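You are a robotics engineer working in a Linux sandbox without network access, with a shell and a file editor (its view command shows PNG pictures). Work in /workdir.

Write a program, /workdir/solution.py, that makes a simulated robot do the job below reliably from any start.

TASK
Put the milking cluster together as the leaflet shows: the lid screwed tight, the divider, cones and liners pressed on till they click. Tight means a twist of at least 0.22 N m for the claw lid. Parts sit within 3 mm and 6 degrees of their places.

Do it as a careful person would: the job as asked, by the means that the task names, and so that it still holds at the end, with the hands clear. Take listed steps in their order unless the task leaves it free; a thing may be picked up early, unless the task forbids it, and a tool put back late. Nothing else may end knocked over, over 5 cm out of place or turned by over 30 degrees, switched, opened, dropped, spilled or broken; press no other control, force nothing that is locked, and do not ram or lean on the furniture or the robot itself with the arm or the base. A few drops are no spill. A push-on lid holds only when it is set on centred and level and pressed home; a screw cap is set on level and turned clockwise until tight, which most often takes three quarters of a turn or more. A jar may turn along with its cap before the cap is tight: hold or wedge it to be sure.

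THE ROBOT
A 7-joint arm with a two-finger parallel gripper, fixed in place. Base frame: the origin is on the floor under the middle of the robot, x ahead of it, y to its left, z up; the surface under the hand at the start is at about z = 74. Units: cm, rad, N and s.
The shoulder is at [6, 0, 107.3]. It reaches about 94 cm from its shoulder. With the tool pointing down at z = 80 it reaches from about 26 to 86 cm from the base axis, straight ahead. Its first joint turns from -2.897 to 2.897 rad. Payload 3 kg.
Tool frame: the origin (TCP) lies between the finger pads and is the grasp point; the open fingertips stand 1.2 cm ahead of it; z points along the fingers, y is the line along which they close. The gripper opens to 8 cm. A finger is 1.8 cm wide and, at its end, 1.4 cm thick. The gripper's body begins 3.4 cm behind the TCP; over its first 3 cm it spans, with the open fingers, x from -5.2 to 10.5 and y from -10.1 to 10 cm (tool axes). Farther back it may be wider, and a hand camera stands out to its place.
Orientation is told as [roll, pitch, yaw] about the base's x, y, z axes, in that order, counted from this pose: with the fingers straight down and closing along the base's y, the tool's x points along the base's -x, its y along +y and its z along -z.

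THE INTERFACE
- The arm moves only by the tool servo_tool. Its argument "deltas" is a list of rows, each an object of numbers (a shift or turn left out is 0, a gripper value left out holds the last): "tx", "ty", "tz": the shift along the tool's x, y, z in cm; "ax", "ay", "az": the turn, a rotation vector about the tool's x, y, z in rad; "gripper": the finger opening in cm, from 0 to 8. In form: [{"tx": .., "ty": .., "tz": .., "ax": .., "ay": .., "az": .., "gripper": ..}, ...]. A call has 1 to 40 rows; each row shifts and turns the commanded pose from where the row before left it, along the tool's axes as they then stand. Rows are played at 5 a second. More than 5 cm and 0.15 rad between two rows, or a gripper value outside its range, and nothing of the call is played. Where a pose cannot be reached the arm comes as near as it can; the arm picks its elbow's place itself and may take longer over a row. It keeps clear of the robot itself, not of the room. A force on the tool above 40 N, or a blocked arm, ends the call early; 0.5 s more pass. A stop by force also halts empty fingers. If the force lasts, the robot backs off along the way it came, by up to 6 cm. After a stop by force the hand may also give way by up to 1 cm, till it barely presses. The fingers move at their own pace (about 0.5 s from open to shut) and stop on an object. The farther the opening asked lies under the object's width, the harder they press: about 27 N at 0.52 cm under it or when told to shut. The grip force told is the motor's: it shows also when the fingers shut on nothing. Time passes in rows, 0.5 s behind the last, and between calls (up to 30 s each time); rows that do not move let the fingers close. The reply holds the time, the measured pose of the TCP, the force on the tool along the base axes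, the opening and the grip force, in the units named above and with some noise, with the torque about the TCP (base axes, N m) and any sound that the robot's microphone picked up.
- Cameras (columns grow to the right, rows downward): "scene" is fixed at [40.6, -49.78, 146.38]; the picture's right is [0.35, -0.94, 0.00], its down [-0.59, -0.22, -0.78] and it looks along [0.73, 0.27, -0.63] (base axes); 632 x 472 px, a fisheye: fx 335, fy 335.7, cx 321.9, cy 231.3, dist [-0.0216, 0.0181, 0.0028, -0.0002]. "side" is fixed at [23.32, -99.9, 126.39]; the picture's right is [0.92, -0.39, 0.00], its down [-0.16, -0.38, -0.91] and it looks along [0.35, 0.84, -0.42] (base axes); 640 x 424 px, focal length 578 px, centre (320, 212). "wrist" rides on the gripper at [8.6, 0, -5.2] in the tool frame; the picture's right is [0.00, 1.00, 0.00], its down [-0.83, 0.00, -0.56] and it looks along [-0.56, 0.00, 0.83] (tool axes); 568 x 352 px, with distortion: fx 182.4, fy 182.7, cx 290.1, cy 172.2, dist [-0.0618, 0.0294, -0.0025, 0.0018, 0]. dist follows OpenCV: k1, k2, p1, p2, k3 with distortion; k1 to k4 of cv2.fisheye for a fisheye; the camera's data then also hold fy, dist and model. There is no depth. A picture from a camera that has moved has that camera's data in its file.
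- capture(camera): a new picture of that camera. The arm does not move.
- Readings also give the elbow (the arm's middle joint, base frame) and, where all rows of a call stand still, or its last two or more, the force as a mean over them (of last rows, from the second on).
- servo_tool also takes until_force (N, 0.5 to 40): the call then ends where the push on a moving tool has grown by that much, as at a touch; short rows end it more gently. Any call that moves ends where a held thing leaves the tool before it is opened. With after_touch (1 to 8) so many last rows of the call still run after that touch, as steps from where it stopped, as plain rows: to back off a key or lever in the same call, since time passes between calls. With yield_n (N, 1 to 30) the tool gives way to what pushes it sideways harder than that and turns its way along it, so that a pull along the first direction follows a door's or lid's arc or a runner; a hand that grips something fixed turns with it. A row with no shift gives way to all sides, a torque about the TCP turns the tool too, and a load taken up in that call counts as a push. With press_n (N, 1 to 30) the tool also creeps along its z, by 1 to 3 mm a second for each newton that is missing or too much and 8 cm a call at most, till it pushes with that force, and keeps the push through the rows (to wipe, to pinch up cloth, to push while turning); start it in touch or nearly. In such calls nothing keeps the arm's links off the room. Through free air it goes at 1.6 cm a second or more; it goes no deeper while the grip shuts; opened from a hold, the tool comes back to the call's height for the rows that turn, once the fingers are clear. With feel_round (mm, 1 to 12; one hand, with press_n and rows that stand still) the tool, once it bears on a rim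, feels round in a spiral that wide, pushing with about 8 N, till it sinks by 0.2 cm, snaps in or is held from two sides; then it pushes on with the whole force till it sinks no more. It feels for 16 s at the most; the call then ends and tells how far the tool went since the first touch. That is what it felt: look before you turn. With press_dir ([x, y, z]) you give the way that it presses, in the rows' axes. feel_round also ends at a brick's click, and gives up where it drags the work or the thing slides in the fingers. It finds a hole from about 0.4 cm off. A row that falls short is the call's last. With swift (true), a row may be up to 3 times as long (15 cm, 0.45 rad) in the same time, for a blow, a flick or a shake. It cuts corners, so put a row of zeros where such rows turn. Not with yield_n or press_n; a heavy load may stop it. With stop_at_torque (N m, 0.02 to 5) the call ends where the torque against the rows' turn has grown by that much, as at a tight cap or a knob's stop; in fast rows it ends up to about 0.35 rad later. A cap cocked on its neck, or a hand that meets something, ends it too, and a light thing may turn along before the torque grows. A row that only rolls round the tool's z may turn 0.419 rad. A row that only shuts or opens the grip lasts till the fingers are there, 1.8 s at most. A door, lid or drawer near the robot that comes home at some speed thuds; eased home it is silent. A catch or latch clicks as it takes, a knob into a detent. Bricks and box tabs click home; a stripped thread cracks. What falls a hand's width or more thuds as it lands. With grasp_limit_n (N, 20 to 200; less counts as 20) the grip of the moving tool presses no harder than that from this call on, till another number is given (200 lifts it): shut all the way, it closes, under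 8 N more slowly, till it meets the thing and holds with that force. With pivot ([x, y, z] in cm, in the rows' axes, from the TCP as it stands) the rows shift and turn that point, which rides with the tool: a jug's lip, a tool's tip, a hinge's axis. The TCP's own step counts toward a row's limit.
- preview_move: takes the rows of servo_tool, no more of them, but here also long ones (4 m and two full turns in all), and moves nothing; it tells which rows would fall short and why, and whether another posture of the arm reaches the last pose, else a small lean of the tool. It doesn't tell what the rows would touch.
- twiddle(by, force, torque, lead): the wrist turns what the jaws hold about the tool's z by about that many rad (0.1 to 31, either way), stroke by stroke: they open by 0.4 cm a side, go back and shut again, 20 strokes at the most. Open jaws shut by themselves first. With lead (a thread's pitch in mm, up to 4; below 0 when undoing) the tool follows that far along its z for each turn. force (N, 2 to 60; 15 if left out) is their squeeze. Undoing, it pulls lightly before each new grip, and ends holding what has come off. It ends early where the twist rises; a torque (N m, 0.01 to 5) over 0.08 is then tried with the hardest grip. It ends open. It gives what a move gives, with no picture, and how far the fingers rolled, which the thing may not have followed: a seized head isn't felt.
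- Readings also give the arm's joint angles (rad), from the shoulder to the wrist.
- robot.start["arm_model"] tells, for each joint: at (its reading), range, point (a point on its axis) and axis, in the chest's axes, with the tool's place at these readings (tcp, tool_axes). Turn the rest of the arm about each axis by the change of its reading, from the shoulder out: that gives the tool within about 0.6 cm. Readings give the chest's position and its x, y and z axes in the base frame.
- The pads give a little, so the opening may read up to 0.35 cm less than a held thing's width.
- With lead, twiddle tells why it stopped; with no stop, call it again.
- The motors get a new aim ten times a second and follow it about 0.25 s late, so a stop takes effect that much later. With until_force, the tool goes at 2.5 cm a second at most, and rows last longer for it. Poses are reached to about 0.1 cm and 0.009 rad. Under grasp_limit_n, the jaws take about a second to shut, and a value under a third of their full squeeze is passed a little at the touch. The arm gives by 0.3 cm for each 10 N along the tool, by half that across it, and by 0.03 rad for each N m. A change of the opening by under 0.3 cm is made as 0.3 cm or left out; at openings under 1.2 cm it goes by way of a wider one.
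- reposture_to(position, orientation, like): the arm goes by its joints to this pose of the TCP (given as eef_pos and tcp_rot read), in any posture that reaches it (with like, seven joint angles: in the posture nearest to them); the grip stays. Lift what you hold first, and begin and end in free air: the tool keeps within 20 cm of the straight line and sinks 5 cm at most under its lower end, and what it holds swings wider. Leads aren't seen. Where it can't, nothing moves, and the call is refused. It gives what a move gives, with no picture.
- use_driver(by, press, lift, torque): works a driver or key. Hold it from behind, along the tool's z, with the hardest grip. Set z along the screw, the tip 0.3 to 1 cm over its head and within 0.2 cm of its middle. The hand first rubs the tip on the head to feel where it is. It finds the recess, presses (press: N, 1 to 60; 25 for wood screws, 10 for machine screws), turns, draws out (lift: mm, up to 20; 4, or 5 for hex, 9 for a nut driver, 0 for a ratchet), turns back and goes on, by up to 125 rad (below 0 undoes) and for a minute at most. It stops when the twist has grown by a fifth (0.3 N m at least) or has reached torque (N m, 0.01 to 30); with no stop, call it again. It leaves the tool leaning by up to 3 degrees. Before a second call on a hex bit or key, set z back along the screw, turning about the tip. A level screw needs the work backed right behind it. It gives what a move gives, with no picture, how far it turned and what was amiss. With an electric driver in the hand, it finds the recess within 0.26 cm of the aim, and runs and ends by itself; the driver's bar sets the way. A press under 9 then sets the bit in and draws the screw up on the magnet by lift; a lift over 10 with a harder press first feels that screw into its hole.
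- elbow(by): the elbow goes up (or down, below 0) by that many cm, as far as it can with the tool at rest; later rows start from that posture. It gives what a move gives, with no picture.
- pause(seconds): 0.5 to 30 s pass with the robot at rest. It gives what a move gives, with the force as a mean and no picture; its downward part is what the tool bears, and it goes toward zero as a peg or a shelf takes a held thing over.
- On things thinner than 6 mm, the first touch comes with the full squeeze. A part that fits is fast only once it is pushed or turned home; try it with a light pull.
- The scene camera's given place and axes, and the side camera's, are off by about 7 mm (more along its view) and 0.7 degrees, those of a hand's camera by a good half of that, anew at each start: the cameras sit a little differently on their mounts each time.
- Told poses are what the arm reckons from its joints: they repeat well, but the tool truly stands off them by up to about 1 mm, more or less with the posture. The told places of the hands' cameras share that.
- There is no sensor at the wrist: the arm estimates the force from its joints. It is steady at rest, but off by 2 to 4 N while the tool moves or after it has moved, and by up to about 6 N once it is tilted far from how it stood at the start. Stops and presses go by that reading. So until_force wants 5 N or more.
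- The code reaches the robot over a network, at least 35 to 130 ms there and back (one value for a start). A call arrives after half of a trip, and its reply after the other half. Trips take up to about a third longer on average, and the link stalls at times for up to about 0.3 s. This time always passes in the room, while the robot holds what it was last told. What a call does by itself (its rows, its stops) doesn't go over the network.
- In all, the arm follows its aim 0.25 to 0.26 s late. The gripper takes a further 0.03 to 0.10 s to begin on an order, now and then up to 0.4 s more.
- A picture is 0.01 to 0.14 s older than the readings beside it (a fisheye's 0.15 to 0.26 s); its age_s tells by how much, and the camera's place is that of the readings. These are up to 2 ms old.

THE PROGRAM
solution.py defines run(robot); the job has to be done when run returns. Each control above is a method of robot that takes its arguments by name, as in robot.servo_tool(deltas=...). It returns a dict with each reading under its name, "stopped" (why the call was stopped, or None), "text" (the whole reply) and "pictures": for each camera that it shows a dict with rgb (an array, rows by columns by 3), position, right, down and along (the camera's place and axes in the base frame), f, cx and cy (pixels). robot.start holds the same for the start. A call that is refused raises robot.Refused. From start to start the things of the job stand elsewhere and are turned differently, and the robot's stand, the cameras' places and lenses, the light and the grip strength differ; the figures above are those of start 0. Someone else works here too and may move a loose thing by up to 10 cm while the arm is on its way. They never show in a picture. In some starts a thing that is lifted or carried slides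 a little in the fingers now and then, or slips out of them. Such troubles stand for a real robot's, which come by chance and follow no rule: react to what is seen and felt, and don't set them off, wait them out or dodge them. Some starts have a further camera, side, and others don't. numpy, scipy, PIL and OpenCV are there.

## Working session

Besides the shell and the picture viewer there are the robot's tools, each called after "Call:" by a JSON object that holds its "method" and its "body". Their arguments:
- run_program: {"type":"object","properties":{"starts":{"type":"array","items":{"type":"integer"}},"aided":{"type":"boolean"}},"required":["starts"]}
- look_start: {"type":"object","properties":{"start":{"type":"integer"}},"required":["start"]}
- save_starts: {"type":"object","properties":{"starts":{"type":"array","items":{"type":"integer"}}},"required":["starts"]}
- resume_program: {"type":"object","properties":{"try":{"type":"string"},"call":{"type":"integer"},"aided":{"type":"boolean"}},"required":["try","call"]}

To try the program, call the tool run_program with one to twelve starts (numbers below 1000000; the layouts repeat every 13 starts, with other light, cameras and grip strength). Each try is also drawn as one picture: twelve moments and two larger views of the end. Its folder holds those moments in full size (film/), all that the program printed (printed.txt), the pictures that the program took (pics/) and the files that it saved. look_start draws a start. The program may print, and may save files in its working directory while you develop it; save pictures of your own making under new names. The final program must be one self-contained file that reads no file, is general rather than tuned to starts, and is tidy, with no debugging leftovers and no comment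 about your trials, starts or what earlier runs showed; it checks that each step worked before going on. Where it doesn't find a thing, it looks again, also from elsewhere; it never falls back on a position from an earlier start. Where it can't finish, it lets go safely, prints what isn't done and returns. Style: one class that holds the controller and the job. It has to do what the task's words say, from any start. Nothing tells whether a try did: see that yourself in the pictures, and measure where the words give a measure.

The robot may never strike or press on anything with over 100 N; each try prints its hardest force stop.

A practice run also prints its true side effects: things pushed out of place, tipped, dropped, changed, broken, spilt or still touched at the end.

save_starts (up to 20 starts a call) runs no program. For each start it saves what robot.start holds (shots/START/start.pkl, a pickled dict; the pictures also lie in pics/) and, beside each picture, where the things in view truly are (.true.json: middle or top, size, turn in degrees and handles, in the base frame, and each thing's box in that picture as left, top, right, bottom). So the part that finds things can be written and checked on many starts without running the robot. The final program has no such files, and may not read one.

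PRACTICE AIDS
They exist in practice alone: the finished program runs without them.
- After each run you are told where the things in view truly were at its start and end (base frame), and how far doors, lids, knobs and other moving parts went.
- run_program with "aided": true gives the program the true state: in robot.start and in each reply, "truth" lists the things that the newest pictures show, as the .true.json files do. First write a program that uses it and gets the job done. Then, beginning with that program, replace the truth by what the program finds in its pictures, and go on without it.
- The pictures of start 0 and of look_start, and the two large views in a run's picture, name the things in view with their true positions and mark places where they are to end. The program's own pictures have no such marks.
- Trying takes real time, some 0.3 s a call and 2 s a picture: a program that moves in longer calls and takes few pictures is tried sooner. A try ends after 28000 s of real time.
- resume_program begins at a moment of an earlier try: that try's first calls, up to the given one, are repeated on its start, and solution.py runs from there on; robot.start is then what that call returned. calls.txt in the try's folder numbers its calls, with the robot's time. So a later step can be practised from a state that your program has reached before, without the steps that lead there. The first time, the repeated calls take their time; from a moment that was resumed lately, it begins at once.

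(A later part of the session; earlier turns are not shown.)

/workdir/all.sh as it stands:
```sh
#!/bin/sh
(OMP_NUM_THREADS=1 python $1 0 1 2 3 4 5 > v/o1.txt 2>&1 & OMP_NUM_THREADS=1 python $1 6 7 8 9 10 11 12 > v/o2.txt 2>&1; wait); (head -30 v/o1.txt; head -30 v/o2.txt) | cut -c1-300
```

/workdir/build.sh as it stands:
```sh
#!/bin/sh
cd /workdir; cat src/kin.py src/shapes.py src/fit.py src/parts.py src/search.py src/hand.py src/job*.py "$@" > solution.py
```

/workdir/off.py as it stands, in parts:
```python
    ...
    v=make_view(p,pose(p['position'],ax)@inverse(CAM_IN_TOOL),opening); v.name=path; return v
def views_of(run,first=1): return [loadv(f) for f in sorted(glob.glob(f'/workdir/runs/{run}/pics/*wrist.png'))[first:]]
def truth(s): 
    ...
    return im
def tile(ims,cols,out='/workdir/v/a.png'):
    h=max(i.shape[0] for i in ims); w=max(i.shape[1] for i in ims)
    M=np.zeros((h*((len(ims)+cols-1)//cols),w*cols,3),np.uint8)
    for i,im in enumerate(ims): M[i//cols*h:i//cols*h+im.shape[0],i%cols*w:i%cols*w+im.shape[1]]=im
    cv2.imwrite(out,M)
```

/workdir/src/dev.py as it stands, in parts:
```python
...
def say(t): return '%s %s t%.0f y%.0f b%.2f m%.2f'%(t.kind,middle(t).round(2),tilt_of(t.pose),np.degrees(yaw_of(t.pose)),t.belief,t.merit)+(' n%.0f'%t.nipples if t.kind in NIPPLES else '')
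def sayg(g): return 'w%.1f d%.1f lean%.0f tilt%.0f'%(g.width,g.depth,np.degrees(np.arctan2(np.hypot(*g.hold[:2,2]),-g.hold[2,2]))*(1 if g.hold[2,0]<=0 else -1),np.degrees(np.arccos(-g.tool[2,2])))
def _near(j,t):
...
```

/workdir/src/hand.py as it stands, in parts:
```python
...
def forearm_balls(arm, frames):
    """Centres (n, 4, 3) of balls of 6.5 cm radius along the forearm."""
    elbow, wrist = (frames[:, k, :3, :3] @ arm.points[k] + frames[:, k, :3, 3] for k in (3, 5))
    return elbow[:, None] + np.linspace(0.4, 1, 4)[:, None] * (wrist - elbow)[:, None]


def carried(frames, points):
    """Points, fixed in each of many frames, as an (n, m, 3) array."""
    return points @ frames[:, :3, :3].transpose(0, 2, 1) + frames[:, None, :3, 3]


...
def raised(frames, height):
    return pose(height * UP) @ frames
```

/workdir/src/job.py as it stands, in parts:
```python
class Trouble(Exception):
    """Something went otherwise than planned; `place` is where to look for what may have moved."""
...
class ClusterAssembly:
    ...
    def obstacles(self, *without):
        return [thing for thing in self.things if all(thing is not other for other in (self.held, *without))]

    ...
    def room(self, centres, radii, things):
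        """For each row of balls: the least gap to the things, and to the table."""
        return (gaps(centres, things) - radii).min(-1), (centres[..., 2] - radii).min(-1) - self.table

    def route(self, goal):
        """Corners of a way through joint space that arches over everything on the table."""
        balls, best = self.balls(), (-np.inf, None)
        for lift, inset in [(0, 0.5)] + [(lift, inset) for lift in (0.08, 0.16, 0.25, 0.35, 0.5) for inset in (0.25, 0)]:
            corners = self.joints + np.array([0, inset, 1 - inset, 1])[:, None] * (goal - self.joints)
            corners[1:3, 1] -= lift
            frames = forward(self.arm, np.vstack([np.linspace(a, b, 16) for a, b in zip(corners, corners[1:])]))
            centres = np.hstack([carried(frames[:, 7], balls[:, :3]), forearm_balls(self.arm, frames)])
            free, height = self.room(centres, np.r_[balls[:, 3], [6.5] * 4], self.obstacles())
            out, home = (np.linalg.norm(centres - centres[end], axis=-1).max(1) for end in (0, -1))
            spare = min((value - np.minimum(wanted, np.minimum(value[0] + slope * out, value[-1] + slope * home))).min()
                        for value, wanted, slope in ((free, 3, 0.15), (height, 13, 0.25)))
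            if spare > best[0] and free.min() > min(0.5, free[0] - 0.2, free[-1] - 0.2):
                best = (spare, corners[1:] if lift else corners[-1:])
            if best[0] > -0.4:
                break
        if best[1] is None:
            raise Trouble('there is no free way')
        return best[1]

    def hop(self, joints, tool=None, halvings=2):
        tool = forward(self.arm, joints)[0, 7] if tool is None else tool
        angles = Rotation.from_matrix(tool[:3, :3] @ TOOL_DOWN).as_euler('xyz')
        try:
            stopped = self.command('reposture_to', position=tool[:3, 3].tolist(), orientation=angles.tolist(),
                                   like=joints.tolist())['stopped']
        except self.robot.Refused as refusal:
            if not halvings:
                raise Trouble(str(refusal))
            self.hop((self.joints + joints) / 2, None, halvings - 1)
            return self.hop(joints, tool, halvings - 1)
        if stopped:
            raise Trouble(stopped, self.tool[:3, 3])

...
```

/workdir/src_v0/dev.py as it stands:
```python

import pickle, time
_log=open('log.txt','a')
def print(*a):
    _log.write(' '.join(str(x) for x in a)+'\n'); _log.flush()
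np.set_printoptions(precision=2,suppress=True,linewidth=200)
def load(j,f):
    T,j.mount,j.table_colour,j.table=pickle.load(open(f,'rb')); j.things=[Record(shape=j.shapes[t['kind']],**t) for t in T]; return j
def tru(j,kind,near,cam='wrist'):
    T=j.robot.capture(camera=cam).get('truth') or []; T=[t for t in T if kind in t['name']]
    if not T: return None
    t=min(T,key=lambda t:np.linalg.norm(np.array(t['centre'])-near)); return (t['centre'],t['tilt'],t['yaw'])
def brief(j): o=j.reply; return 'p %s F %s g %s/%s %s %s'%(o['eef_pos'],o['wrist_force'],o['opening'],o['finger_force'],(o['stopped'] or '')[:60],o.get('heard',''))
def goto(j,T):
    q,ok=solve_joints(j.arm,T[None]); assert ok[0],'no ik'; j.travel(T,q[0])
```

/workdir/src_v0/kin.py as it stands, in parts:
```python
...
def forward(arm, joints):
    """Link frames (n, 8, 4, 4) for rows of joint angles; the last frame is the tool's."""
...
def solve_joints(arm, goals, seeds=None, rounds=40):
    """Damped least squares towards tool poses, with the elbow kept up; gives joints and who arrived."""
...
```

```bash
cd /workdir && python - <<'EOF'
p='src/job.py'; s=open(p).read()
a=s.index("    def route(self, goal):"); b=s.index("    def hop(")
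s=s[:a]+'''    def ways(self, goal):
        """Corners of ways through joint space: straight, arched by the shoulder, or rising straight up at both ends."""
        ends, shoulder = np.array([self.joints, goal]), np.eye(7)[1]
        yield ends
        for lift, height in ((0.08, 0), (0.16, 0), (0.25, 7), (0.35, 14), (0.5, 22)):
            for inset in (0.25, 0):
                yield [ends[0], *(ends + inset * (ends[::-1] - ends) - lift * shoulder), ends[1]]
            if height:
                high = solve_joints(self.arm, raised(forward(self.arm, ends)[:, 7], height), ends)[0]
                yield [ends[0], high[0], high.mean(0) - lift / 2 * shoulder, high[1], ends[1]]

    def route(self, goal):
        """The first of these ways that keeps well over everything on the table, or else the roomiest free one."""
        balls, best = self.balls(), (-np.inf, None)
        for corners in self.ways(goal):
            frames = forward(self.arm, np.vstack([np.linspace(a, b, int(25 * np.abs(b - a).max()) + 8)
                                                  for a, b in zip(corners, corners[1:])]))
            centres = np.hstack([carried(frames[:, 7], balls[:, :3]), forearm_balls(self.arm, frames)])
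            free, height = self.room(centres, np.r_[balls[:, 3], [6.5] * 4], self.obstacles())
            out, home = (np.linalg.norm(centres - centres[end], axis=-1).max(1) for end in (0, -1))
            spare = min((value - np.minimum(wanted, np.minimum(value[0] + slope * out, value[-1] + slope * home))).min()
                        for value, wanted, slope in ((free, 3, 0.15), (height, 13, 0.25)))
            if spare > best[0] and free.min() > min(0.5, free[0] - 0.2, free[-1] - 0.2):
                best = (spare, corners[1:])
            if best[0] > -0.4:
                break
        if best[1] is None:
            raise Trouble('there is no free way')
        return best[1]

'''+s[b:]
open(p,'w').write(s)
EOF
sed -i 's/np.degrees(np.arccos(-g.tool\[2,2\]))/np.degrees(np.arccos(min(1,-g.tool[2,2])))/' src/dev.py; timeout 560 ./all.sh d5.py
```

```text
== 0 t50 liner>(60,-6)(49,34) ba se li di co co co co sh sh sh shell>(87,-41)(63,18) sh li li li RACK[-15.  -0.] !IK liner>(89,-35)R(59,24) li RACK[15.  0.]
== 1 t35 liner>(78,-14)R(48,-54) ba se !IK lid>(93,23)(54,14) li di co co co co sh sh sh sh li li li liner>(70,-55)R(56,-34) li
== 2 t30 ba se li di:2.7 co co co co sh sh sh sh li li li RACK[-15.   2.] liner>(82,-35)(59,28) li RACK[15. -2.]
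== 3 t27 liner>(80,-7)(55,35) ba se li di co co co co sh sh sh sh li li li li
== 4 t29 liner>(78,4)(51,37) ba se li di co co co co sh sh sh sh li li li RACK[-15.  -0.] liner>(85,-36)R(59,33) li RACK[15.  0.]
== 5 t35 liner>(79,-11)(52,37) ba se li di co co co co sh sh sh sh li li liner>(66,-42)(56,-35) li RACK[-15.   0.] liner>(84,-46)R(62,17) li RACK[15. -0.]
== 6 t56 liner>(60,9)(48,43) liner>(77,1)(54,-21) ba se li di co co co co sh sh sh sh li li li RACK[-15.   0.] liner>(86,-37)R(56,33) li RACK[15. -0.]
== 7 t45 liner>(66,-25)R(62,26) ba se li di co co co co sh sh sh sh:2.4 li li li RACK[-15.  -0.] liner>(85,-38)R(60,28) li RACK[15.  0.]
== 8 t31 liner>(75,10)(57,34) liner>(78,3)R(59,54) ba se:2.6 li di co co co cone>(66,64)(49,44) co sh sh sh sh li li li RACK[-15.   0.] li RACK[15. -0.]
== 9 t25 liner>(80,6)(55,30) ba se li divider>(88,35)(51,-42) di co co co co sh sh sh sh li li li li
== 10 t20 ba se li di co co co co sh sh sh shell>(82,-45)(58,30) sh li li li li
== 11 t30 liner>(77,-7)(60,25) liner>(76,-17)R(54,-27) ba se li di co co co co sh sh sh shell>(71,-63)(64,-47) sh li li li li
== 12 t43 liner>(73,1)(52,-31) ba se li di co co co co sh sh sh sh li li RACK[-15.  -0.] li:2.4 liner>(86,-35)R(54,31) li RACK[15.  0.]
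```

```bash
cd /workdir && ./build.sh src/dev.py && cat > lg.sh <<'EOF'
#!/bin/sh
# lg.sh RUN [grep pattern] [max lines] [width]
d=$(ls -d /workdir/runs/*$1* | tail -1); grep -E "${2:-.}" $d/log.txt | head -${3:-80} | cut -c1-${4:-200}
EOF
chmod +x lg.sh
```

```text
(no output)
```

Call:
{"method": "run_program", "body": {"starts": [3], "aided": true}}

```text
start 3: the program ran to its end; ended at 3424 s after 2942 calls; force stops 1, the hardest at 40 N; side effects: none; picture: runs/024_start3/film.png
truly, at the start (base frame, cm): valve ball middle [53.3, 46.2, 75.0], turned -71.0 degrees; claw seal middle [77.7, 39.3, 75.8], turned -92.0 degrees; teat cup shell middle [75.5, -49.7, 79.9], turned 105.0 degrees; teat cup shell middle [54.3, -11.0, 79.9], turned 165.0 degrees; teat cup shell middle [54.3, -26.1, 79.9], turned 85.0 degrees; teat cup shell middle [62.6, -44.2, 79.9], turned -3.0 degrees; claw lid middle [79.1, 20.1, 76.8], turned 15.0 degrees; air divider middle [81.4, 4.2, 75.1], turned 51.0 degrees; amber sight cone middle [60.5, 25.0, 76.1], turned -52.0 degrees; teat cup liner middle [64.7, 23.7, 76.1], turned 153.0 degrees; amber sight cone middle [54.9, 53.5, 76.1], turned 117.0 degrees; teat cup liner middle [79.4, -8.7, 76.1], turned -153.0 degrees; amber sight cone middle [80.4, 11.4, 76.1], turned 79.0 degrees; teat cup liner middle [70.2, -24.6, 76.3], turned -19.0 degrees; amber sight cone middle [67.3, 34.5, 76.1], turned -91.0 degrees; teat cup liner middle [66.8, -34.9, 76.1], turned -169.0 degrees
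truly, at the end (base frame, cm): valve ball middle [67.0, 2.1, 77.2], turned -149.0 degrees; claw seal middle [67.0, 2.0, 78.7], turned -71.0 degrees; teat cup shell middle [60.1, -4.4, 86.4], turned -97.0 degrees; teat cup shell middle [72.9, 8.4, 86.4], turned -92.0 degrees; teat cup shell middle [72.9, -4.3, 86.4], turned -103.0 degrees; teat cup shell middle [60.1, 8.4, 86.4], turned -88.0 degrees; claw lid middle [67.0, 2.0, 80.9], turned 140.0 degrees; air divider middle [67.0, 2.0, 83.0], turned 89.0 degrees; amber sight cone middle [73.4, -4.4, 80.2], turned -101.0 degrees; teat cup liner middle [73.4, 8.4, 90.2], turned -136.0 degrees; amber sight cone middle [60.6, -4.4, 80.2], turned 48.0 degrees; teat cup liner middle [60.7, 8.4, 90.2], turned -103.0 degrees; amber sight cone middle [73.4, 8.4, 80.2], turned 49.0 degrees; teat cup liner middle [73.5, -4.4, 90.2], turned -112.0 degrees; amber sight cone middle [60.6, 8.4, 80.2], turned -116.0 degrees; teat cup liner middle [60.6, -4.5, 90.2], turned -76.0 degrees
```

```bash
cd /workdir; wc -l runs/024_start3/log.txt; grep -vE "push|found|gripped|lifted" runs/024_start3/log.txt | head -75 | cut -c1-210
```

```text
1343 runs/024_start3/log.txt
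  91 c70 p18 surveyed claw [67.13  2.07 76.8 ] t0 y0 b0.46 m0.76 [ 0.51 -0.22  0.4  -0.   -0.   -0.  ] [ 54.75 102.28 -46.9   50.28]
  91 c70 p18 clear liner [79.49 -8.67 76.17] t77 y6 b0.94 m1.22
  91 c70 p18 plan liner [79.49 -8.67 76.17] t77 y6 b0.94 m1.22 spare cost 2.0 w5.4 d0.7 lean72 tilt20 []
 113 c74 p19   track liner [79.46 -8.56 76.17] t77 y6 b0.92 m1.22 shift 0.12 turn 0.1
 118 c80 p20   track liner [79.44 -8.56 76.17] t77 y6 b0.95 m1.22 shift 0.02 turn 0.1
 140 c96 p21   hold 0.55 [0.22 0.09 0.04] [ 0.93 -2.95  0.35] | true-est [ 0.21  0.03 -0.27] tilt 76 yaw 98
 156 c108 p23   set down liner [54.78 35.41 76.18] t77 y-147 b0.94 m1.22 | true-est [-0.08 -0.01 -0.08] tilt 77 yaw 105
 156 c108 p23 plan ball [53.34 46.26 75.  ] t0 y-7 b0.91 m1.33 seat cost 0.7 w2.0 d0.4 lean0 tilt0 []
 169 c112 p24   track ball [53.29 46.28 75.  ] t0 y-7 b0.90 m1.33 shift 0.06 turn -0.0
 175 c118 p25   track ball [53.3  46.31 75.  ] t0 y-7 b0.91 m1.33 shift 0.03 turn -0.0
 193 c132 p26   hold 0.48 [ 1.06  0.   -0.77] [ 0.04  9.76 -0.03] | true-est [-0.07  0.01  0.11] tilt 2 yaw -149
 199 c138 p26   lowered 3.22 p [67.1, 2.05, 80.85] F [0.7, -0.6, -0.3] g 1.83/31.4   | true-est [-0.11  0.06  0.08] tilt 2 yaw -149
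 204 c142 p27   inspect ball [66.64  2.55 78.5 ] t0 y-45 b0.50 m1.33 [ 0.49 -0.49  1.3 ] | true-est [ 0.36 -0.45 -1.3 ] tilt 2 yaw -149
 204 c142 p27 plan seal [77.78 39.4  75.8 ] t0 y5 b0.96 m1.40 seat cost 1.3 w0.4 d0.8 lean8 tilt8 []
 212 c149 p28   track seal [77.74 39.4  75.8 ] t0 y5 b0.85 m1.40 shift 0.04 turn 0.0
 218 c155 p29   track seal [77.7  39.41 75.8 ] t0 y5 b0.75 m1.40 shift 0.05 turn 0.0
 235 c169 p30   hold 0.92 [-0.03 -0.01 -0.02] [-0.38 -0.5   0.03] | true-est [-0.01  0.01 -0.03] tilt 1 yaw -71
 241 c175 p30   lowered 1.42 p [64.5, 1.36, 80.89] F [0.1, 0.4, 0.8] g 0.4/30.8   | true-est [-0.06  0.02 -0.02] tilt 1 yaw -71
 245 c179 p31   inspect seal [67.11  2.08 78.7 ] t2 y105 b0.67 m1.40 [ 0.02 -0.02  0.  ] | true-est [-0.11 -0.08  0.5 ] tilt 9 yaw -71
 257 c189 p31   pressed 0.55 False
 260 c192 p32   inspect seal [67.09  2.01 78.99] t5 y104 b0.75 m1.40 [0.04 0.07 0.29] | true-est [-0.09 -0.01 -0.29] tilt 0 yaw -71
 273 c204 p32   pressed 0.52 False
 277 c207 p33   inspect seal [67.11  2.   78.89] t3 y104 b0.71 m1.40 [0.03 0.07 0.19] | true-est [-0.11 -0.   -0.19] tilt 0 yaw -71
 290 c219 p33   pressed 0.48 False
 293 c222 p34   inspect seal [67.11  1.97 79.05] t5 y104 b0.72 m1.40 [0.01 0.11 0.36] | true-est [-0.11  0.03 -0.35] tilt 0 yaw -71
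 307 c234 p34   pressed 0.51 False
 310 c237 p35   inspect seal [67.12  2.   78.85] t2 y105 b0.72 m1.40 [0.01 0.07 0.15] | true-est [-0.12  0.   -0.15] tilt 0 yaw -71
 323 c249 p35   pressed 0.56 False
 327 c252 p36   inspect seal [67.12  2.03 78.88] t4 y106 b0.66 m1.40 [0.02 0.05 0.18] | true-est [-0.12 -0.03 -0.18] tilt 0 yaw -71
 340 c264 p36   pressed 0.50 False
 343 c267 p37   inspect seal [67.07  1.98 79.01] t5 y102 b0.72 m1.40 [0.05 0.1  0.31] | true-est [-0.07  0.02 -0.31] tilt 0 yaw -71
 356 c279 p37   pressed 0.50 False
 360 c282 p38   inspect seal [67.12  1.99 78.91] t4 y105 b0.70 m1.40 [0.01 0.09 0.21] | true-est [-0.12  0.01 -0.21] tilt 0 yaw -71
 371 c292 p38   pressed 0.52 False
 374 c295 p39   inspect seal [67.11  1.97 79.02] t5 y101 b0.70 m1.40 [0.02 0.12 0.32] | true-est [-0.11  0.03 -0.32] tilt 0 yaw -71
 388 c307 p39   pressed 0.52 False
 391 c310 p40   inspect seal [67.07  2.02 78.96] t5 y100 b0.77 m1.40 [0.06 0.06 0.26] | true-est [-0.07 -0.02 -0.26] tilt 0 yaw -71
 404 c322 p40   pressed 0.49 False
 408 c325 p41   inspect seal [67.12  1.98 78.91] t3 y99 b0.69 m1.40 [0.02 0.09 0.21] | true-est [-0.12  0.02 -0.21] tilt 0 yaw -71
 421 c337 p41   pressed 0.47 False
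 425 c340 p42   inspect seal [67.1   2.02 78.91] t3 y101 b0.73 m1.40 [0.02 0.06 0.21] | true-est [-0.1  -0.02 -0.21] tilt 0 yaw -71
 435 c349 p42   pressed 0.56 False
 438 c352 p43   inspect seal [67.09  1.9  79.04] t4 y101 b0.72 m1.40 [0.03 0.17 0.34] | true-est [-0.09  0.1  -0.34] tilt 0 yaw -71
 452 c364 p43   pressed 0.48 False
 455 c367 p44   inspect seal [67.1   1.99 78.94] t4 y99 b0.71 m1.40 [0.02 0.09 0.24] | true-est [-0.1   0.01 -0.24] tilt 0 yaw -71
 468 c379 p44   pressed 0.50 False
 472 c382 p45   inspect seal [67.06  1.97 78.97] t4 y99 b0.66 m1.40 [0.05 0.1  0.27] | true-est [-0.06  0.03 -0.27] tilt 0 yaw -71
 485 c394 p45   pressed 0.51 False
 488 c397 p46   inspect seal [67.08  2.   78.99] t5 y98 b0.75 m1.40 [0.04 0.08 0.29] | true-est [-0.08  0.   -0.29] tilt 0 yaw -71
 502 c409 p46   pressed 0.53 False
 505 c412 p47   inspect seal [67.08  2.05 78.91] t4 y98 b0.72 m1.40 [0.05 0.03 0.21] | true-est [-0.08 -0.05 -0.21] tilt 0 yaw -71
 517 c422 p47   pressed 0.51 False
 520 c425 p48   inspect seal [67.13  2.   78.9 ] t3 y98 b0.72 m1.40 [0.   0.07 0.2 ] | true-est [-0.13 -0.   -0.2 ] tilt 0 yaw -71
 533 c437 p48   pressed 0.55 False
 537 c440 p49   inspect seal [67.09  2.   78.99] t5 y99 b0.73 m1.40 [0.03 0.09 0.29] | true-est [-0.09  0.   -0.29] tilt 0 yaw -71
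 550 c452 p49   pressed 0.49 False
 553 c455 p50   inspect seal [67.14  1.94 78.98] t7 y96 b0.68 m1.40 [-0.01  0.15  0.28] | true-est [-0.14  0.06 -0.28] tilt 0 yaw -71
 566 c467 p50   pressed 0.51 False
 570 c470 p51   inspect seal [67.1   1.97 79.06] t4 y93 b0.70 m1.40 [0.02 0.11 0.36] | true-est [-0.1   0.03 -0.36] tilt 0 yaw -71
 583 c482 p51   pressed 0.54 False
 586 c485 p52   inspect seal [67.12  1.98 79.03] t5 y95 b0.77 m1.40 [0.01 0.11 0.33] | true-est [-0.12  0.02 -0.33] tilt 0 yaw -71
 600 c497 p52   pressed 0.52 False
 603 c500 p53   inspect seal [67.07  2.03 78.96] t4 y92 b0.71 m1.40 [0.05 0.05 0.26] | true-est [-0.07 -0.03 -0.26] tilt 0 yaw -71
 614 c509 p53   pressed 0.55 False
 617 c512 p54   inspect seal [67.1   1.91 78.93] t0 y92 b0.75 m1.40 [0.02 0.15 0.23] | true-est [-0.1   0.09 -0.23] tilt 0 yaw -71
 630 c524 p54   pressed 0.47 False
 634 c527 p55   inspect seal [67.12  1.94 79.13] t6 y93 b0.71 m1.40 [0.01 0.15 0.43] | true-est [-0.12  0.06 -0.43] tilt 0 yaw -71
 646 c538 p55   pressed 0.53 False
 649 c541 p56   inspect seal [67.13  1.95 79.11] t6 y96 b0.72 m1.40 [-0.01  0.13  0.42] | true-est [-0.13  0.05 -0.41] tilt 0 yaw -71
 662 c553 p56   pressed 0.52 False
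 666 c556 p57   inspect seal [67.08  2.03 78.97] t5 y96 b0.78 m1.40 [0.04 0.05 0.27] | true-est [-0.08 -0.03 -0.27] tilt 0 yaw -71
 676 c565 p57   pressed 0.53 False
 680 c568 p58   inspect seal [67.12  1.99 78.98] t4 y98 b0.73 m1.40 [0.01 0.09 0.28] | true-est [-0.12  0.01 -0.28] tilt 0 yaw -71
 693 c580 p58   pressed 0.57 False
 696 c583 p59   inspect seal [67.07  2.04 78.94] t4 y97 b0.73 m1.40 [0.05 0.04 0.24] | true-est [-0.07 -0.04 -0.24] tilt 0 yaw -71
```

```bash
cd /workdir && L=runs/024_start3/log.txt; awk '$1>=245 && $1<=258' $L | cut -c1-170 | head -8; n=$(grep -n "plan lid" $L | head -1 | cut -d: -f1); tail -n +$((n-4)) $L | grep -vE "push|found|gripped|lifted|track" | head -90 | cut -c1-185
```

```text
 245 c179 p31   inspect seal [67.11  2.08 78.7 ] t2 y105 b0.67 m1.40 [ 0.02 -0.02  0.  ] | true-est [-0.11 -0.08  0.5 ] tilt 9 yaw -71
 253 c185 p31     push [-1.98 -0.73  1.41] p [67.13, 2.07, 80.65] F [-1.1, -1.2, 1.9] g 5.21/0.6 stopped in row 7: the force on the tool changed by as much as was aske 
 254 c186 p31     push [-3.08 -0.93  6.51] p [67.13, 2.07, 80.67] F [-2.2, -1.4, 7.0] g 5.24/0.8  
 255 c187 p31     push [-4.38 -0.73 10.81] p [67.14, 2.08, 80.66] F [-3.5, -1.2, 11.3] g 5.24/0.9  
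 256 c188 p31     push [-5.88 -0.63 14.81] p [67.15, 2.08, 80.65] F [-5.0, -1.1, 15.3] g 5.27/2.4  
 257 c189 p31     push [-5.98  0.57 20.41] p [67.15, 2.08, 80.65] F [-5.1, 0.1, 20.9] g 5.27/1.9  
 257 c189 p31   pressed 0.55 False
2605 c2294 p178   pressed -0.03 True
2608 c2297 p179   inspect seal [67.13  1.91 78.98] t0 y50 b0.78 m1.40 [-0.01  0.16  0.28] | true-est [-0.13  0.09 -0.28] tilt 0 yaw -71
2608 c2297 p179 plan lid [79.28 20.18 76.8 ] t0 y5 b0.89 m1.29 seat cost 0.7 w6.0 d0.8 lean0 tilt0 []
2636 c2322 p182   hold 0.19 [-0.06 -0.01 -0.03] [-0.15 -1.03 -0.02] | true-est [0.   0.02 0.01] tilt 0 yaw -34
2642 c2328 p182   lowered 0.54 p [66.97, 2.06, 81.34] F [-0.5, 1.2, 0.8] g 5.8/30.8 stopped in row 5: the force on the tool passed its limit at 40 N (the   | true-est [ 0.03 -0.05 -0.14
2680 c2329 p182   twiddle time_s: 2680.7
eef_pos: [66.96, 2.08, 81.03]
tcp_rot: [-0.005, 0.004, -0.96]
wrist_force: [-0.1, 1.0, 1.1]
mean force: [-0.19, 1.11, 1.2]
moment: [0.0, 0.02, -0.09]
opening: 7.35
finger_force: 0.0
joint angles: [0.33, 0.607, -0.297, 1.967, 0.293, 0.614, 0.801]
elbow: [30.01, 5.69, 128.8]
chest position: [0.01, 0.0, 107.3]
chest axes: [[1.0, 0.0, 0.0], [0.0, 1.0, 0.0], [0.0, 0.0, 1.0]]
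stops so far: 1, the hardest at 40 N
fingers rolled: 8.919
strokes: 5
stopped: the twist at the wrist rose to the torque asked for
2685 c2333 p183   inspect lid [67.08  2.11 80.99] t2 y72 b0.77 m1.29 [0.01 0.01 0.09] | true-est [-0.08 -0.11 -0.09] tilt 0 yaw 140
2685 c2333 p183 plan divider [81.55  4.22 75.1 ] t0 y51 b0.90 m1.35 n133 seat cost 0.5 w2.6 d0.7 lean0 tilt0 []
2713 c2359 p186   hold 0.84 [-0.24  0.    0.17] [ 0.54 -1.87 -2.2 ] | true-est [ 0.1  -0.03 -0.03] tilt 0 yaw 91
2720 c2365 p186   lowered 0.81 p [67.11, 1.85, 85.31] F [-0.6, 2.0, 1.7] g 2.48/30.7 stopped in row 6: the force on the tool changed by as much as was aske  | true-est [-0.1  -0.29  0.1
2724 c2366 p186   felt time_s: 2724.1
eef_pos: [66.97, 1.92, 84.48]
tcp_rot: [0.007, 0.028, 1.189]
wrist_force: [-1.8, 0.7, 4.3]
mean force: [-1.51, 2.18, 8.0]
moment: [0.05, -0.16, 0.12]
opening: 2.48
finger_force: 31.1
joint angles: [0.042, 0.513, -0.007, 1.976, -0.031, 0.672, -1.129]
elbow: [28.7, 0.9, 130.82]
joints allow a turn about the tool's z of: [3.84, -3.142]
the tool went since the first touch: [-0.15, 0.02, -0.78]
chest position: [0.0, 0.0, 107.3]
chest axes: [[1.0, 0.0, 0.0001], [0.0, 1.0, 0.0], [-0.0001, 0.0, 1.0]]
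stops so far: 1, the hardest at 40 N
stopped in row 3: it sank and bears again, or is h
2733 c2375 p187   inspect divider [67.18  2.31 82.49] t8 y89 b0.77 m1.35 n133 [ 0.02 -0.12 -0.5 ] | true-est [-0.18 -0.31  0.51] tilt 0 yaw 89
2733 c2375 p187 plan cone [80.51 11.46 76.15] t0 y5 b0.84 m1.13 seat cost 0.1 w2.7 d0.3 lean0 tilt0 []
2759 c2399 p190   hold 0.25 [-0.03  0.01 -0.06] [-0.01  1.04  0.01] | true-est [-0.03 -0.05  0.01] tilt 0 yaw 49
2766 c2405 p190   lowered 1.31 p [73.53, 8.47, 83.17] F [-1.6, 0.5, 1.5] g 2.64/30.8 stopped in row 6: the force on the tool changed by as much as was aske  | true-est [-0.12 -0.07  0.0
2781 c2420 p191   inspect cone [73.46  8.51 79.91] t6 y14 b0.40 m1.13 [ 0.29  0.05 -0.23] | true-est [-0.06 -0.11  0.29] tilt 0 yaw 49
2781 c2420 p191 plan cone [60.62 25.08 76.15] t0 y-5 b0.89 m1.24 seat cost 0.1 w2.7 d0.3 lean0 tilt0 []
2804 c2441 p194   hold 0.60 [-0.09  0.07  0.03] [ 1.78  0.36 -0.01] | true-est [-0.05 -0.02 -0.01] tilt 0 yaw -102
2808 c2444 p194   lowered 1.38 p [73.52, -4.31, 83.23] F [-0.9, 0.8, 4.2] g 2.64/31.6 stopped in row 6: the force on the tool changed by as much as was aske  | true-est [-0.02  0.   -0.
2811 c2445 p194   felt time_s: 2811.9
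eef_pos: [73.44, -4.34, 81.99]
tcp_rot: [0.0, -0.002, -1.304]
wrist_force: [-0.1, 1.1, 3.0]
mean force: [-2.73, 0.91, 8.02]
moment: [0.05, 0.12, 0.24]
opening: 2.64
finger_force: 31.0
joint angles: [-0.047, 0.716, -0.019, 1.693, 0.017, 0.731, 1.229]
elbow: [32.92, -1.38, 125.7]
joints allow a turn about the tool's z of: [1.222, -5.411]
the tool went since the first touch: [-0.07, -0.03, -1.26]
chest position: [-0.01, -0.01, 107.31]
chest axes: [[1.0, 0.0, 0.0], [0.0, 1.0, 0.0], [0.0, 0.0, 1.0]]
stops so far: 1, the hardest at 40 N
stopped in row 3: it sank and bears again, or is
2822 c2455 p195   inspect cone [73.54 -4.3  80.11] t1 y-71 b0.88 m1.24 [-0.02 -0.08 -0.04] | true-est [-0.14 -0.1   0.09] tilt 0 yaw -101
2822 c2455 p195 plan cone [67.35 34.56 76.15] t0 y-7 b0.89 m1.23 seat cost 0.1 w2.7 d0.3 lean0 tilt0 []
2829 c2461 p196 TROUBLE the cone is not where it was [67.35 34.56 76.15] p [67.38, 34.47, 85.89] F [0.2, 1.4, 0.1] g 4.74/0.0  
2846 c2475 p199 plan cone [67.34 34.57 76.15] t0 y-2 b0.90 m1.23 seat cost -0.9 w2.7 d0.3 lean-8 tilt8 []
2875 c2500 p202   hold 0.58 [-0.11  0.    0.01] [0.23 0.9  0.01] | true-est [ 0.07 -0.    0.03] tilt 0 yaw -114
2881 c2506 p202   lowered 1.46 p [60.77, 8.47, 83.25] F [-0.2, 1.5, 0.3] g 2.6/30.9 stopped in row 6: the force on the tool changed by as much as was aske  | true-est [ 0.04 -0.05 -0.01
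2885 c2507 p202   felt time_s: 2885.1
eef_pos: [60.56, 8.43, 81.95]
tcp_rot: [-0.002, 0.136, 1.307]
wrist_force: [-0.4, 0.5, 0.1]
mean force: [-1.11, 1.58, 6.33]
moment: [-0.02, -0.02, 0.3]
opening: 2.6
finger_force: 31.2
joint angles: [0.195, 0.452, -0.023, 2.161, -0.206, 0.595, -0.96]
elbow: [26.93, 3.89, 132.1]
joints allow a turn about the tool's z of: [3.84, -3.142]
the tool went since the first touch: [-0.2, -0.07, -1.25]
chest position: [-0.01, -0.01, 107.3]
chest axes: [[1.0, 0.0, 0.0], [0.0, 1.0, 0.0], [0.0, 0.0, 1.0]]
stops so far: 1, the hardest at 40 N
stopped in row 3: it sank and bears again, or is hel
2895 c2517 p203   inspect cone [60.61  8.51 79.86] t4 y73 b0.80 m1.23 [ 0.22  0.07 -0.28] | true-est [-0.01 -0.11  0.34] tilt 0 yaw -116
2895 c2517 p203 plan cone [54.95 53.49 76.15] t0 y8 b0.91 m1.27 seat cost 0.1 w2.7 d0.3 lean0 tilt0 []
2928 c2545 p206   hold 0.42 [-0.1   0.02 -0.06] [0.21 0.81 0.01] | true-est [ 0.07 -0.06 -0.01] tilt 1 yaw 49
```

```bash
cd /workdir && L=runs/024_start3/log.txt; grep -E "^ *[0-9]+ c[0-9]" $L | awk '$1>=2928' | grep -vE "push|found|gripped|lifted|track|felt" | head -60 | cut -c1-190; echo; grep -E "^ *[0-9]+ c[0-9]" $L | awk '($1>=2720 && $1<=2733) || ($1>=2766 && $1<=2780)' | grep push | cut -c1-140; grep -E "^ *[0-9]+ c[0-9]" $L | awk '($1>=2822 && $1<=2846)' | cut -c1-150
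```

```text
2928 c2545 p206   hold 0.42 [-0.1   0.02 -0.06] [0.21 0.81 0.01] | true-est [ 0.07 -0.06 -0.01] tilt 1 yaw 49
2935 c2551 p206   lowered 1.31 p [60.69, -4.34, 83.12] F [-0.2, 1.5, 0.7] g 2.6/30.6 stopped in row 6: the force on the tool changed by as much as was aske  | true-est [-0.01 -0.07  0.04] ti
2949 c2565 p207   inspect cone [60.79 -4.24 79.84] t5 y1 b0.31 m1.27 [ 0.12 -0.19 -0.3 ] | true-est [-0.19 -0.16  0.36] tilt 0 yaw 47
2949 c2565 p207 plan shell [ 54.33 -11.5   79.9 ] t0 y73 b0.70 m1.02 n19 seat cost 0.2 w4.3 d0.0 lean0 tilt0 []
2976 c2588 p210   hold 0.75 [-0.    0.02 -0.02] [ 0.47  0.04 -3.77] | true-est [ 0.03 -0.2   0.02] tilt 0 yaw -87
2981 c2591 p210   lowered 0.07 p [73.54, 8.5, 90.83] F [-1.0, 0.6, -1.0] g 4.31/30.8   | true-est [-0.05 -0.1  -0.07] tilt 0 yaw -91
2985 c2595 p211   inspect shell [73.47  8.43 86.56] t1 y-179 b0.85 m1.02 n19 [-0.01 -0.01  0.16] | true-est [-0.12 -0.02 -0.15] tilt 0 yaw -91
2985 c2595 p211 plan shell [ 53.89 -26.02  79.9 ] t0 y-3 b0.74 m1.03 n19 seat cost 0.4 w4.3 d0.0 lean0 tilt0 []
3021 c2624 p214   hold 0.61 [-0.11  0.12 -0.1 ] [ 0.63 -0.11 -7.26] | true-est [ 0.12 -0.07  0.05] tilt 0 yaw -94
3029 c2630 p214   lowered 0.11 p [73.37, -4.3, 90.83] F [-1.3, 2.3, 3.8] g 4.28/31.6   | true-est [-0.09  0.   -0.11] tilt 0 yaw -102
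3033 c2634 p215   inspect shell [73.54 -4.29 86.54] t1 y166 b0.74 m1.03 n19 [-0.03  0.01  0.14] | true-est [-0.11 -0.14 -0.13] tilt 0 yaw -102
3033 c2634 p215 plan shell [ 62.82 -43.55  79.9 ] t0 y-91 b0.76 m1.07 n15 seat cost 0.2 w4.3 d0.0 lean0 tilt0 []
3069 c2664 p218   hold 0.68 [ 0.07  0.08 -0.04] [ 0.3  -0.74 -2.38] | true-est [-0.03 -0.06 -0.07] tilt 0 yaw -89
3076 c2669 p218   lowered 0.03 p [60.68, 8.49, 90.83] F [-0.2, 0.8, 0.7] g 4.25/31.1 stopped in row 11: the force on the tool changed by as much as was ask  | true-est [-0.02 -0.1  -0.03] ti
3080 c2673 p219   inspect shell [60.7   8.6  86.57] t0 y-177 b0.79 m1.07 n15 [ 0.07 -0.15  0.17] | true-est [-0.05 -0.17 -0.17] tilt 0 yaw -89
3080 c2673 p219 plan shell [ 75.07 -49.76  79.9 ] t0 y18 b0.80 m1.08 n19 seat cost 0.9 w4.3 d0.0 lean-16 tilt16 []
3125 c2709 p222   hold 0.35 [-0.46  0.16  0.24] [ 2.17  2.44 -2.29] | true-est [ 0.03 -0.19 -0.06] tilt 0 yaw -92
3132 c2715 p222   lowered 1.60 p [60.82, -4.41, 92.41] F [-0.3, 1.7, -0.4] g 4.19/31.1 stopped in row 5: the force on the tool changed by as much as was aske  | true-est [-0.03 -0.1  -0.  ] 
3155 c2720 p223   inspect shell [60.72 -4.41 85.84] t1 y177 b0.73 m1.08 n19 [ 0.    0.02 -0.56] | true-est [-0.17 -0.02  0.56] tilt 0 yaw -97
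3155 c2720 p223 plan liner [64.82 23.73 76.11] t77 y37 b0.97 m1.34 seat cost 1.7 w5.4 d0.7 lean56 tilt21 []
3190 c2750 p226   hold 0.88 [0.16 0.05 0.09] [ 1.12  0.13 -0.07] | true-est [ 0.03 -0.01 -0.2 ] tilt 0 yaw -136
3200 c2756 p226   lowered 3.20 p [73.34, 8.05, 97.2] F [-1.2, 3.0, 3.0] g 5.24/31.0   | true-est [ 0.1   0.01 -0.15] tilt 0 yaw -135
3204 c2760 p227   inspect liner [73.52  8.5  90.28] t0 y59 b0.91 m1.34 [ 0.01 -0.01  0.13] | true-est [-0.02 -0.1   0.02] tilt 0 yaw -136
3220 c2773 p227   pressed 0.04 True
3223 c2776 p228   inspect liner [73.4   8.65 90.14] t4 y57 b0.96 m1.34 [ 0.25 -0.47 -0.  ] | true-est [-0.   -0.25  0.06] tilt 0 yaw -136
3223 c2776 p228 plan liner [ 70.43 -24.54  76.32] t80 y167 b0.95 m1.28 seat cost 1.4 w5.4 d0.0 lean48 tilt33 []
3256 c2805 p231   hold 0.92 [-0.03  0.01  0.21] [ 0.05 -0.01  0.28] | true-est [ 0.13  0.15 -0.11] tilt 0 yaw -115
3266 c2811 p231   lowered 3.27 p [73.55, -4.33, 96.91] F [-2.0, 2.3, 2.0] g 5.33/31.0   | true-est [ 0.21  0.12 -0.22] tilt 3 yaw -115
3270 c2815 p232   inspect liner [73.52 -4.22 90.28] t0 y66 b0.96 m1.28 [ 0.01 -0.14  0.13] | true-est [-0.02 -0.18  0.02] tilt 0 yaw -112
3285 c2828 p232   pressed 0.04 True
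3289 c2831 p233   inspect liner [73.53 -4.27 90.14] t1 y67 b0.91 m1.28 [ 0.01 -0.12 -0.01] | true-est [-0.03 -0.13  0.06] tilt 0 yaw -112
3289 c2831 p233 plan liner [54.82 35.45 76.06] t77 y-151 b0.96 m1.22 seat cost 1.2 w5.4 d0.0 lean64 tilt14 []
3320 c2858 p236   hold 0.84 [0.04 0.03 0.01] [ 0.08  1.5  -0.19] | true-est [ 0.07 -0.05 -0.06] tilt 0 yaw -105
3327 c2862 p236   lowered 3.22 p [60.76, 8.43, 96.79] F [-1.3, 1.8, 1.2] g 5.33/31.1   | true-est [-0.05 -0.11 -0.07] tilt 2 yaw -105
3332 c2866 p237   inspect liner [60.65  8.41 90.27] t0 y39 b0.92 m1.22 [0.06 0.05 0.12] | true-est [ 0.05 -0.01  0.03] tilt 0 yaw -103
3350 c2881 p237   pressed 0.04 True
3353 c2884 p238   inspect liner [60.59  8.38 90.14] t3 y39 b0.95 m1.22 [ 0.41  0.06 -0.  ] | true-est [0.11 0.02 0.06] tilt 0 yaw -103
3353 c2884 p238 plan liner [ 67.   -34.81  76.13] t77 y15 b0.96 m1.32 seat cost 3.3 w5.4 d0.7 lean88 tilt12 []
3390 c2916 p241   hold 0.79 [ 0.18  0.02 -0.03] [-0.02  1.37 -0.3 ] | true-est [ 0.   -0.05 -0.13] tilt 0 yaw -78
3399 c2922 p241   lowered 3.26 p [60.67, -5.1, 96.87] F [-1.2, 2.0, 3.5] g 5.24/30.5   | true-est [ 0.04 -0.07 -0.11] tilt 1 yaw -76
3404 c2926 p242   inspect liner [60.78 -4.04 90.32] t5 y88 b0.86 m1.32 [-0.22 -0.71  0.19] | true-est [-0.18 -0.36 -0.02] tilt 0 yaw -76
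3420 c2939 p242   pressed 0.02 True
3424 c2942 p243   inspect liner [60.47 -4.39 90.17] t4 y85 b0.93 m1.32 [ 0.61 -0.04  0.03] | true-est [ 0.13 -0.11  0.03] tilt 0 yaw -76
3424 c2942 p243 END 1 3424.1

2724 c2366 p186     push [-1.02  1.52  6.96] p [66.97, 1.92, 84.48] F [-1.8, 0.7, 4.3] g 2.48/31.1 stopped in row 3: it sank and bears again
2725 c2367 p186     push [-2.11  0.24  5.66] p [66.98, 1.92, 84.42] F [-2.6, 0.9, 6.7] g 2.48/31.1  
2726 c2368 p186     push [-4.21  0.04 10.36] p [66.99, 1.92, 84.4] F [-4.7, 0.7, 11.4] g 2.48/31.3  
2727 c2369 p186     push [-6.01 -0.06 14.46] p [66.99, 1.93, 84.39] F [-6.5, 0.6, 15.5] g 2.48/31.3  
2727 c2370 p186     push [-7.21  2.24 18.16] p [66.93, 1.99, 84.28] F [-7.7, 2.9, 19.2] g 2.48/30.4  snap
2766 c2405 p190     push [-0.77 -0.92 -0.54] p [73.53, 8.47, 83.17] F [-1.6, 0.5, 1.5] g 2.64/30.8 stopped in row 6: the force on the tool c
2767 c2406 p190     push [-1.07 -1.12 -0.44] p [73.54, 8.49, 82.97] F [-1.9, 0.3, 1.6] g 2.64/31.3  
2768 c2407 p190     push [-0.87  0.18 -0.24] p [73.54, 8.48, 82.64] F [-1.7, 1.6, 1.8] g 2.64/30.4  
2769 c2408 p190     push [-0.97 -0.12 -0.34] p [73.56, 8.48, 82.44] F [-1.8, 1.3, 1.7] g 2.64/30.9  
2770 c2409 p190     push [ 0.03 -0.12 -0.24] p [73.54, 8.48, 82.21] F [-0.8, 1.3, 1.8] g 2.64/30.8  
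2771 c2410 p190     push [-0.47 -0.22  0.56] p [73.54, 8.48, 81.99] F [-1.3, 1.2, 2.6] g 2.64/30.9  
2772 c2411 p190     push [-2.77 -0.52  5.06] p [73.54, 8.49, 81.98] F [-3.6, 0.9, 7.1] g 2.64/31.2  
2773 c2412 p190     push [-2.17  0.48  8.16] p [73.53, 8.48, 81.97] F [-3.0, 1.9, 10.2] g 2.64/30.5  
2774 c2413 p190     push [-4.77  0.18 13.76] p [73.54, 8.48, 81.97] F [-5.6, 1.6, 15.8] g 2.64/30.7  
2775 c2414 p190     push [-5.67  0.28 16.76] p [73.56, 8.49, 81.94] F [-6.5, 1.7, 18.8] g 2.64/30.7  
2776 c2415 p190     push [-5.97 -0.72 18.16] p [73.51, 8.52, 81.79] F [-6.8, 0.7, 20.2] g 2.64/30.4  snap
2822 c2455 p195   inspect cone [73.54 -4.3  80.11] t1 y-71 b0.88 m1.24 [-0.02 -0.08 -0.04] | true-est [-0.14 -0.1   0.09] tilt 0 yaw -101
2822 c2455 p195 plan cone [67.35 34.56 76.15] t0 y-7 b0.89 m1.23 seat cost 0.1 w2.7 d0.3 lean0 tilt0 []
2829 c2461 p196   track cone [67.34 34.61 76.15] t0 y-7 b0.44 m1.23 shift 0.05 turn 0.0
2829 c2461 p196 TROUBLE the cone is not where it was [67.35 34.56 76.15] p [67.38, 34.47, 85.89] F [0.2, 1.4, 0.1] g 4.74/0.0  
2846 c2475 p199 plan cone [67.34 34.57 76.15] t0 y-2 b0.90 m1.23 seat cost -0.9 w2.7 d0.3 lean-8 tilt8 []
```

```bash
cd /workdir && cat > pv.py <<'EOF'
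import sys,glob,cv2,numpy as np,os
r=sorted(glob.glob('/workdir/runs/*'+sys.argv[1]+'*'))[-1]; f=sorted(glob.glob(r+'/pics/*wrist.png'),key=lambda s:int(os.path.basename(s).split('_')[0]))
crop=os.environ.get('CROP'); ims=[]
for i in map(int,sys.argv[2:]):
    im=cv2.imread(f[i])
    if crop: im=cv2.resize(im[60:290,175:405],None,fx=float(crop),fy=float(crop),interpolation=cv2.INTER_CUBIC)
    cv2.putText(im,str(i),(4,18),0,.6,(0,0,255),2); ims.append(im)
c=int(os.environ.get('COLS',3)); h,w=ims[0].shape[:2]; M=np.zeros((h*((len(ims)+c-1)//c),w*c,3),np.uint8)
for i,im in enumerate(ims): M[i//c*h:i//c*h+h,i%c*w:i%c*w+w]=im
cv2.imwrite('/workdir/v/a.png',M)
EOF
ls runs/024_start3/pics | head -4; CROP=1.7 COLS=4 python pv.py 024 26 27 31 182 186 190 196 191 214 215 226 227
```

```text
000_scene.json
000_scene.png
000_side.json
000_side.png
```

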